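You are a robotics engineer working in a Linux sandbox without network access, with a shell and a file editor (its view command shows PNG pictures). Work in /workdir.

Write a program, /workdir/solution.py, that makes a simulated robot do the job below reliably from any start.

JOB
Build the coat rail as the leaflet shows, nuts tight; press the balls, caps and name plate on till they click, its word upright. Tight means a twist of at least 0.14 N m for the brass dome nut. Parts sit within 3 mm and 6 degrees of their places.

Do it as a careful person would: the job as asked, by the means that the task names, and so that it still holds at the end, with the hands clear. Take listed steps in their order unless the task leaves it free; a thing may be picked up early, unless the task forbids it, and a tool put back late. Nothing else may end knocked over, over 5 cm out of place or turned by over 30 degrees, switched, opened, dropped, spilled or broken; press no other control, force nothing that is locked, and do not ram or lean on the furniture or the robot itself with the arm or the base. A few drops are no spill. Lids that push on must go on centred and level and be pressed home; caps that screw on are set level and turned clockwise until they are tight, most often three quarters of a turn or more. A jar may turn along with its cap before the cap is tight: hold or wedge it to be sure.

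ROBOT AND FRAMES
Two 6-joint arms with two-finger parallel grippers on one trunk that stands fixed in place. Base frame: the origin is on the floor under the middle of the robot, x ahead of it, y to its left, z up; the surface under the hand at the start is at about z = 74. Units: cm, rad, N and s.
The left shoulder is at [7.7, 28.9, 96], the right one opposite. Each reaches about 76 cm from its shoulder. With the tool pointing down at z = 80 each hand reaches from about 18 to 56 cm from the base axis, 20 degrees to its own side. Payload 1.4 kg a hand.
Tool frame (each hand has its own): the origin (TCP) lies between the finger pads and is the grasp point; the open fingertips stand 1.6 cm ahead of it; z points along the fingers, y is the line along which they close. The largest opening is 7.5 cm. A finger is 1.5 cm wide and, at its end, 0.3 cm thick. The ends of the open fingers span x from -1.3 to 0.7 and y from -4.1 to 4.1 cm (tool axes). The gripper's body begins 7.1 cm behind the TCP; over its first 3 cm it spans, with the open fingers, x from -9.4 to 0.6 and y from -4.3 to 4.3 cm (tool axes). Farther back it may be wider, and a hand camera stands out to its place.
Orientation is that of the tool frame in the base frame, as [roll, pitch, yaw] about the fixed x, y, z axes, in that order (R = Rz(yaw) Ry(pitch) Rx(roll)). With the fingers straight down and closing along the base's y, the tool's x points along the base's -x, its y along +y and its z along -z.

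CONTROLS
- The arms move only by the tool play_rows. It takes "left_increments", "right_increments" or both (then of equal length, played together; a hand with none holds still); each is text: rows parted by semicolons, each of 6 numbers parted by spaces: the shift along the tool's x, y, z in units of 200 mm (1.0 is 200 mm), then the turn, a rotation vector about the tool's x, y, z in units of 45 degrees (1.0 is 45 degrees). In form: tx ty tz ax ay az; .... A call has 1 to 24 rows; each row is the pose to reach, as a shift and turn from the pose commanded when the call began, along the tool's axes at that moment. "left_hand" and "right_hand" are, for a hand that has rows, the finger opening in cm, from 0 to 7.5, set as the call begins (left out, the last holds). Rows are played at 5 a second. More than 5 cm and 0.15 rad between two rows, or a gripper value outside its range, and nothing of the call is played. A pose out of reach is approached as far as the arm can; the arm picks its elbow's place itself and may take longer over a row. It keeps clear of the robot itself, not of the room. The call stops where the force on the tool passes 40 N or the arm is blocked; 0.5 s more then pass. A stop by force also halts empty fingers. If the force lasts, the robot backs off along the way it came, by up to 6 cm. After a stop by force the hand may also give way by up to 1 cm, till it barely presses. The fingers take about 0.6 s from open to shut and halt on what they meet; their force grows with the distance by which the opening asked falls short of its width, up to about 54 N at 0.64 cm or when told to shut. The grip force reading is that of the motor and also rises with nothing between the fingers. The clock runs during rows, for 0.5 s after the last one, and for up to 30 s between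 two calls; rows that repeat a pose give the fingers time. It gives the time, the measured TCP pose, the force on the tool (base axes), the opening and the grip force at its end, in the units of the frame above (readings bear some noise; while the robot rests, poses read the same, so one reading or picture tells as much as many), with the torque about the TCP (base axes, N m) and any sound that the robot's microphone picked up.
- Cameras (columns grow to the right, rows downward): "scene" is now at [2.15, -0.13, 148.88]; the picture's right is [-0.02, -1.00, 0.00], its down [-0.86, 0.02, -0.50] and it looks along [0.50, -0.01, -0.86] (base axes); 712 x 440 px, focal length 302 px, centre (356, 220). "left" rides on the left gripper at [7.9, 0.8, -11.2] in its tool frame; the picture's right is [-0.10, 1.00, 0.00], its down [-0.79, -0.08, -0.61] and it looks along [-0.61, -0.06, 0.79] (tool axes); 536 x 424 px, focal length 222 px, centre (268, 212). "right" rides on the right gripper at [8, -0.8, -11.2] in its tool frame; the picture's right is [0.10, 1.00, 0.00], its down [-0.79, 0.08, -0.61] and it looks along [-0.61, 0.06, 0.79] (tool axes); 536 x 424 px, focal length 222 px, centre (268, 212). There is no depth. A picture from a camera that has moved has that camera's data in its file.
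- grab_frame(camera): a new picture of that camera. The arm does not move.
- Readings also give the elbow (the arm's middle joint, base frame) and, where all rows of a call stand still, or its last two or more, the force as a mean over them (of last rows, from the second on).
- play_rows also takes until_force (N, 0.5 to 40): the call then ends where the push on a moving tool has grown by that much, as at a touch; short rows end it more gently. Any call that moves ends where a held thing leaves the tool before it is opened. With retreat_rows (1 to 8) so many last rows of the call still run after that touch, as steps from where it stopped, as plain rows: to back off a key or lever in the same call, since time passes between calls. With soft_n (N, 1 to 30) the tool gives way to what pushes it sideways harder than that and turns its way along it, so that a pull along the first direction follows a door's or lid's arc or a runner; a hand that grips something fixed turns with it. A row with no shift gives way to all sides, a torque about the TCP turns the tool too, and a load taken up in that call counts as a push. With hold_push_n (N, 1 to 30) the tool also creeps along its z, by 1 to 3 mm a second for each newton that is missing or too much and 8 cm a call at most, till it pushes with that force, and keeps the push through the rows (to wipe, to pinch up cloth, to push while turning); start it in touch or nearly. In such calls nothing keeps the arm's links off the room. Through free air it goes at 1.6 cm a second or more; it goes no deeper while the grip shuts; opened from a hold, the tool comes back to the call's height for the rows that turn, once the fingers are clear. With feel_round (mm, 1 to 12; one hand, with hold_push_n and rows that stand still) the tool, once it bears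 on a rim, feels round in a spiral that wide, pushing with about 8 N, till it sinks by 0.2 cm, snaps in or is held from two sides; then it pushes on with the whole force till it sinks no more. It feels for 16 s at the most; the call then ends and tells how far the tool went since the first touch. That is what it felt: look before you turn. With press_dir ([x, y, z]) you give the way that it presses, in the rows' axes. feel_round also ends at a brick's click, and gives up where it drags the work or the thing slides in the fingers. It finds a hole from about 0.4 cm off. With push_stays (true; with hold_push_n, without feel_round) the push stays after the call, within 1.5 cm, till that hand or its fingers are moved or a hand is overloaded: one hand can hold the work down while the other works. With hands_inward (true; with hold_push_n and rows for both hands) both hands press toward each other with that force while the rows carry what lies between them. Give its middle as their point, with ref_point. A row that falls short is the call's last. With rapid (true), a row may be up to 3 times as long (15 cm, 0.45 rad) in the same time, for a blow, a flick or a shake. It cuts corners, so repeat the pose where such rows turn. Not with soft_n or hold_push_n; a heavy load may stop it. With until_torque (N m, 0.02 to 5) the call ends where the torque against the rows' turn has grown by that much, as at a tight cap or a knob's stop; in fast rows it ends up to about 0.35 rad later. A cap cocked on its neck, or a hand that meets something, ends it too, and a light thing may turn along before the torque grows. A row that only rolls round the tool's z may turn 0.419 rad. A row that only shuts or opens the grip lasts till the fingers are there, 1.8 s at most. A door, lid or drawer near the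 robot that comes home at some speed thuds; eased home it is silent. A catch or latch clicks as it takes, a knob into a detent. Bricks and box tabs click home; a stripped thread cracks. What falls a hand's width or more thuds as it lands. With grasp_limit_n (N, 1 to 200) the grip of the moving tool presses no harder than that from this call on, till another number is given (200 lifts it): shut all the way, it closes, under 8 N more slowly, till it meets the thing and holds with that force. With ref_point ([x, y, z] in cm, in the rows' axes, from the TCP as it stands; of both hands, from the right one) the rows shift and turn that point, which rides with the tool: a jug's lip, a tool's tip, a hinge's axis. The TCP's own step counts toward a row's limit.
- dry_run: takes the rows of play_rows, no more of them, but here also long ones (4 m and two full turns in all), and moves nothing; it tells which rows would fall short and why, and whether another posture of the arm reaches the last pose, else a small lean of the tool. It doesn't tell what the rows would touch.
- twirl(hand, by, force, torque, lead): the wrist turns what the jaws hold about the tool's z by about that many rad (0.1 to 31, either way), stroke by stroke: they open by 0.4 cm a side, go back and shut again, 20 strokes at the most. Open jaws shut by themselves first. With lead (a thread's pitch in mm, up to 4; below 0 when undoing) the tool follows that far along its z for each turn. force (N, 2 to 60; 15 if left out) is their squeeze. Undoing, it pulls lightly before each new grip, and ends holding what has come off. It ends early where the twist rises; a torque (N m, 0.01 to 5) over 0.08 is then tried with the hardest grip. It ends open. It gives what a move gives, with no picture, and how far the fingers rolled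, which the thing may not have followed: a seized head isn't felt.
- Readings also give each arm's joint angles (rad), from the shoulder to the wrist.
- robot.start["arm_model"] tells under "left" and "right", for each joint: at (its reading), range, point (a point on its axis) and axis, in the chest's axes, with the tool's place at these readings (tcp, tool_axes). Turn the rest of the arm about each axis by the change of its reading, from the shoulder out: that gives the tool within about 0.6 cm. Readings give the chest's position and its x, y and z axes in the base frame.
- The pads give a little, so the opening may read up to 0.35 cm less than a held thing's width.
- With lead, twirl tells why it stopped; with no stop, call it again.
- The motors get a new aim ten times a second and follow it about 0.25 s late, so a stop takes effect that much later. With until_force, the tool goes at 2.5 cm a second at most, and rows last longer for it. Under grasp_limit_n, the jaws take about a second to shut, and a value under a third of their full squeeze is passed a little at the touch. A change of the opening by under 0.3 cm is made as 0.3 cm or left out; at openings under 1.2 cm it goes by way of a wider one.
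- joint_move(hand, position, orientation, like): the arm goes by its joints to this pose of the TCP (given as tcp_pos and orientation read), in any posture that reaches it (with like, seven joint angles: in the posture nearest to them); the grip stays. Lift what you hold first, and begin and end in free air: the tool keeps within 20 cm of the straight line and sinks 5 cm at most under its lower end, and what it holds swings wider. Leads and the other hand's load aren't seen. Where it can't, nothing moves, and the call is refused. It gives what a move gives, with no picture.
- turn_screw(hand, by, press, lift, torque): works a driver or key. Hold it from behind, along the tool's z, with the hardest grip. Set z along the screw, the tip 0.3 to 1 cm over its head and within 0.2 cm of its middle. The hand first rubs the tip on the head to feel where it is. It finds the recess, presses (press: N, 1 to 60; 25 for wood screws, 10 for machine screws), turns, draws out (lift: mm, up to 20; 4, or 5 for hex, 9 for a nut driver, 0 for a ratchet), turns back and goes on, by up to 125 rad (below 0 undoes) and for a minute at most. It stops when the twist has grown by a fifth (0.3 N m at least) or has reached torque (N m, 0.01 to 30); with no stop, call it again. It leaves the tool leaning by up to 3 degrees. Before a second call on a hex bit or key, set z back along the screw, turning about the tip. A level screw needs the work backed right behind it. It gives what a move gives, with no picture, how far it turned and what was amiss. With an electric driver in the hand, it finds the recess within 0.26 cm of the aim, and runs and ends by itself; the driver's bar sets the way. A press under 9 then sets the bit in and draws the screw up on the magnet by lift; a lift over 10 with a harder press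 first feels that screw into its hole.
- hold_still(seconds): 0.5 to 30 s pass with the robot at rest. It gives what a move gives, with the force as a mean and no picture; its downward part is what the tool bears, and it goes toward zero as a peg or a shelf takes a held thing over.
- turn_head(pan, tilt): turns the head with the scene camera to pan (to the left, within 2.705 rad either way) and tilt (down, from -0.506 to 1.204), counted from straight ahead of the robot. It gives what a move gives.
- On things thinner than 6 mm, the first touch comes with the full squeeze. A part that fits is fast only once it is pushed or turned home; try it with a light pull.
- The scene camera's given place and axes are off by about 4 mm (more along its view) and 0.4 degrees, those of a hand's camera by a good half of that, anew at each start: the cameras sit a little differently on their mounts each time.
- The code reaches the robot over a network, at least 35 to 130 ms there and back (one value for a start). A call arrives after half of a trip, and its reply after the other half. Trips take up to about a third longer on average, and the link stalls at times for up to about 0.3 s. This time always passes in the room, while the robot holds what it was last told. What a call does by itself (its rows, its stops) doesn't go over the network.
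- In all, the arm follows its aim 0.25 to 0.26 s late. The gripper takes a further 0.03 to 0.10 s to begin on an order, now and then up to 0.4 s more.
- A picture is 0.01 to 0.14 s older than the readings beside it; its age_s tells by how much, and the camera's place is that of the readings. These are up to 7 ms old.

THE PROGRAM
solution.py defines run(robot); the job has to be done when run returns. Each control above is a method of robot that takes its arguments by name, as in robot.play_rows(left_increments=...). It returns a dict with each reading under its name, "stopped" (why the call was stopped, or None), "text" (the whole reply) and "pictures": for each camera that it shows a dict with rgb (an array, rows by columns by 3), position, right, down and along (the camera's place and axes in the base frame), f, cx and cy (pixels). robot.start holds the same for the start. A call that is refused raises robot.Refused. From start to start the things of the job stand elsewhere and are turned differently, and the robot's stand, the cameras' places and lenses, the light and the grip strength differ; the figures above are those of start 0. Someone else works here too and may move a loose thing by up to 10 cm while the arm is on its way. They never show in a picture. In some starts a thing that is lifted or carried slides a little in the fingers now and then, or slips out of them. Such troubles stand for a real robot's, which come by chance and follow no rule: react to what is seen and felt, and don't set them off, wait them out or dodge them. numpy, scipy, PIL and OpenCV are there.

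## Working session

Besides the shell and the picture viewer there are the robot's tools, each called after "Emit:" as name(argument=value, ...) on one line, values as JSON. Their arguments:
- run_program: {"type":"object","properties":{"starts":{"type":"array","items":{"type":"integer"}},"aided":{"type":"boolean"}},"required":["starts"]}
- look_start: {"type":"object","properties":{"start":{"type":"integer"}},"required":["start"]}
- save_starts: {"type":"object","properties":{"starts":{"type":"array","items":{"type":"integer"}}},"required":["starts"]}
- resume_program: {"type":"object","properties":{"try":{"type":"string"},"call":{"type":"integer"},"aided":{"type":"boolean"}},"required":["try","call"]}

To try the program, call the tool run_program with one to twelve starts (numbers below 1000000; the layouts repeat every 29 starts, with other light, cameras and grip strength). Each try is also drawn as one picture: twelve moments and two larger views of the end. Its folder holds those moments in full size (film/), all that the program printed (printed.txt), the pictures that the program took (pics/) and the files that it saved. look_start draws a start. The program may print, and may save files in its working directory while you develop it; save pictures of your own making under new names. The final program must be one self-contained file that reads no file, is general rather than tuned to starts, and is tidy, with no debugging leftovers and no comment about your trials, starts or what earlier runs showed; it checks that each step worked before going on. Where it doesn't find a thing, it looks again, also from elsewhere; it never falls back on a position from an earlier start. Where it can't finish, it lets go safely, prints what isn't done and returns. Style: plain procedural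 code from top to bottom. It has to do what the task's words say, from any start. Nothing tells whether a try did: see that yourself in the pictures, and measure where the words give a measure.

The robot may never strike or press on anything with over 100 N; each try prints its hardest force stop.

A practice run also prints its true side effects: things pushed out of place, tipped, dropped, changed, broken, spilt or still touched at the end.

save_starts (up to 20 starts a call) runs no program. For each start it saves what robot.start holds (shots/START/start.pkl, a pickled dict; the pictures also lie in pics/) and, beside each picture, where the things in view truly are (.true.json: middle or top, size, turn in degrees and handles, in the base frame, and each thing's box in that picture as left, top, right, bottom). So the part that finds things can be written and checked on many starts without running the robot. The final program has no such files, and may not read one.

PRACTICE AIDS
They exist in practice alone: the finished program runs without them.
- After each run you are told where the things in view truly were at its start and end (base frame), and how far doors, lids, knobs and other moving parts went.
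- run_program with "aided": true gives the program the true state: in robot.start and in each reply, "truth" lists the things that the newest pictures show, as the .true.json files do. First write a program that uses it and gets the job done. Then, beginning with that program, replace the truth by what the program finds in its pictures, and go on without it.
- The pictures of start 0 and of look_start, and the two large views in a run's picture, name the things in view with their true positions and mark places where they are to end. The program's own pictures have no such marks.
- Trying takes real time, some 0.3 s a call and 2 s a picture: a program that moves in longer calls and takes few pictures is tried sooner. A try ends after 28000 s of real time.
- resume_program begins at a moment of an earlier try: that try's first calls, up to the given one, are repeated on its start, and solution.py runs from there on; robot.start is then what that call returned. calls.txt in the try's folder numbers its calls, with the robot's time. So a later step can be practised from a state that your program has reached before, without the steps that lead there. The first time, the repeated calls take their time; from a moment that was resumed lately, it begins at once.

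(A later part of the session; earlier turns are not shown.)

View /workdir/v/a.png

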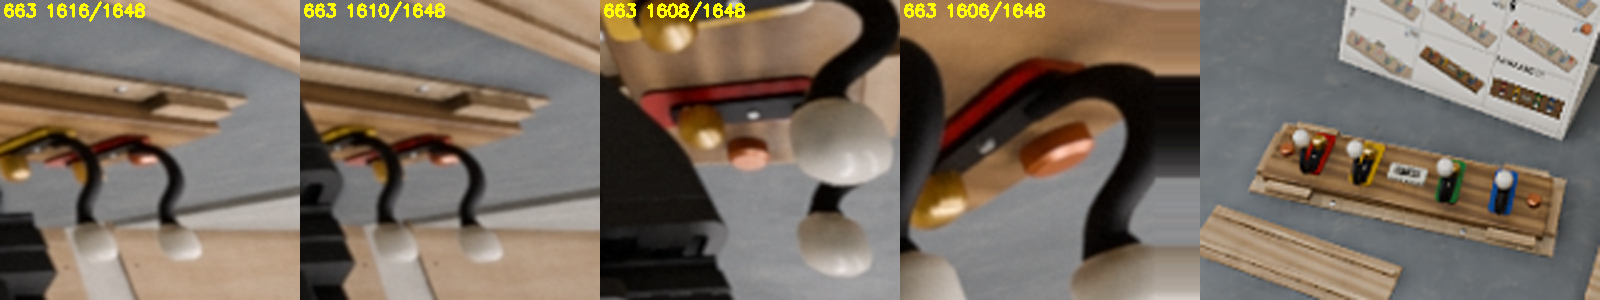

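View /workdir/v/b.png

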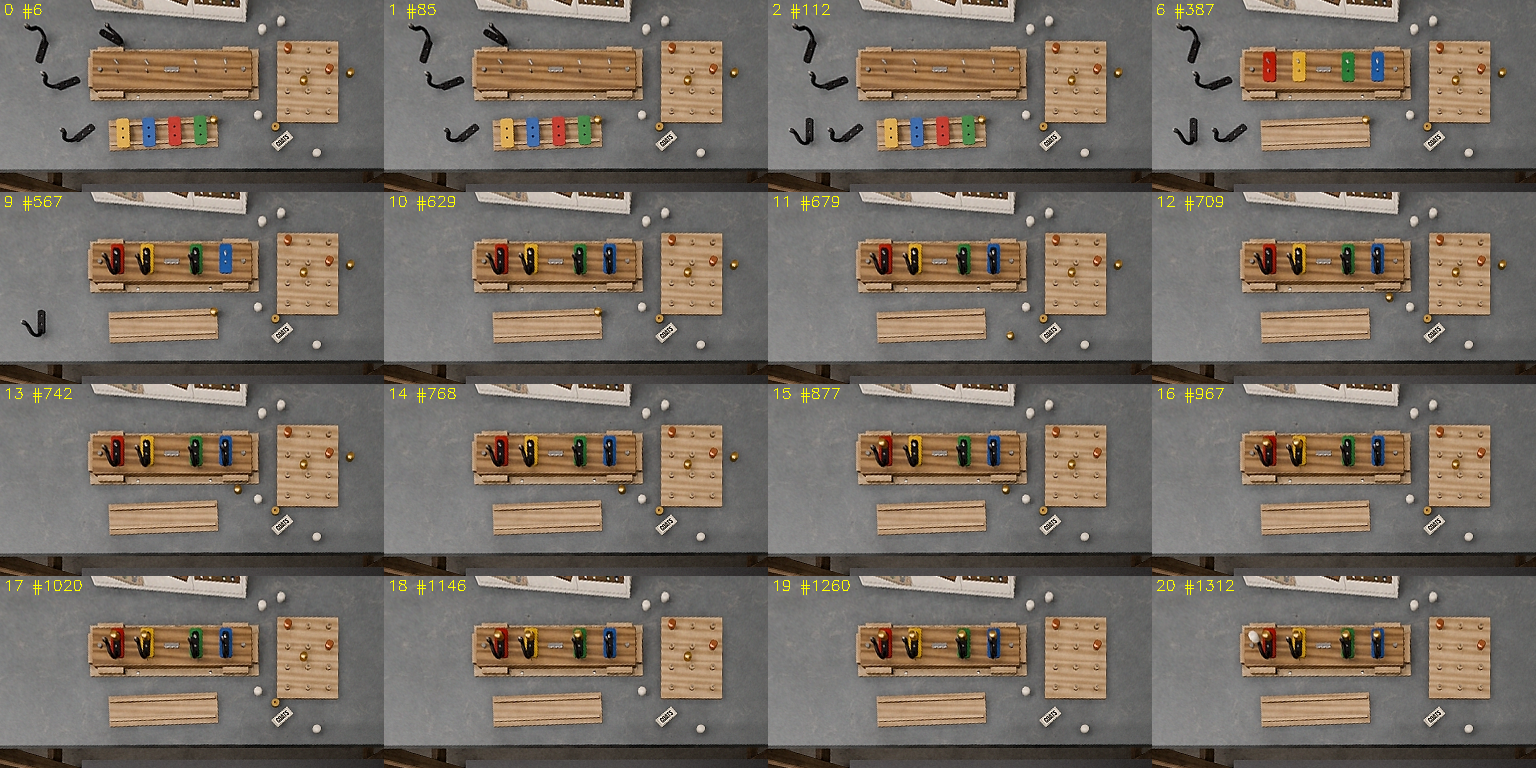

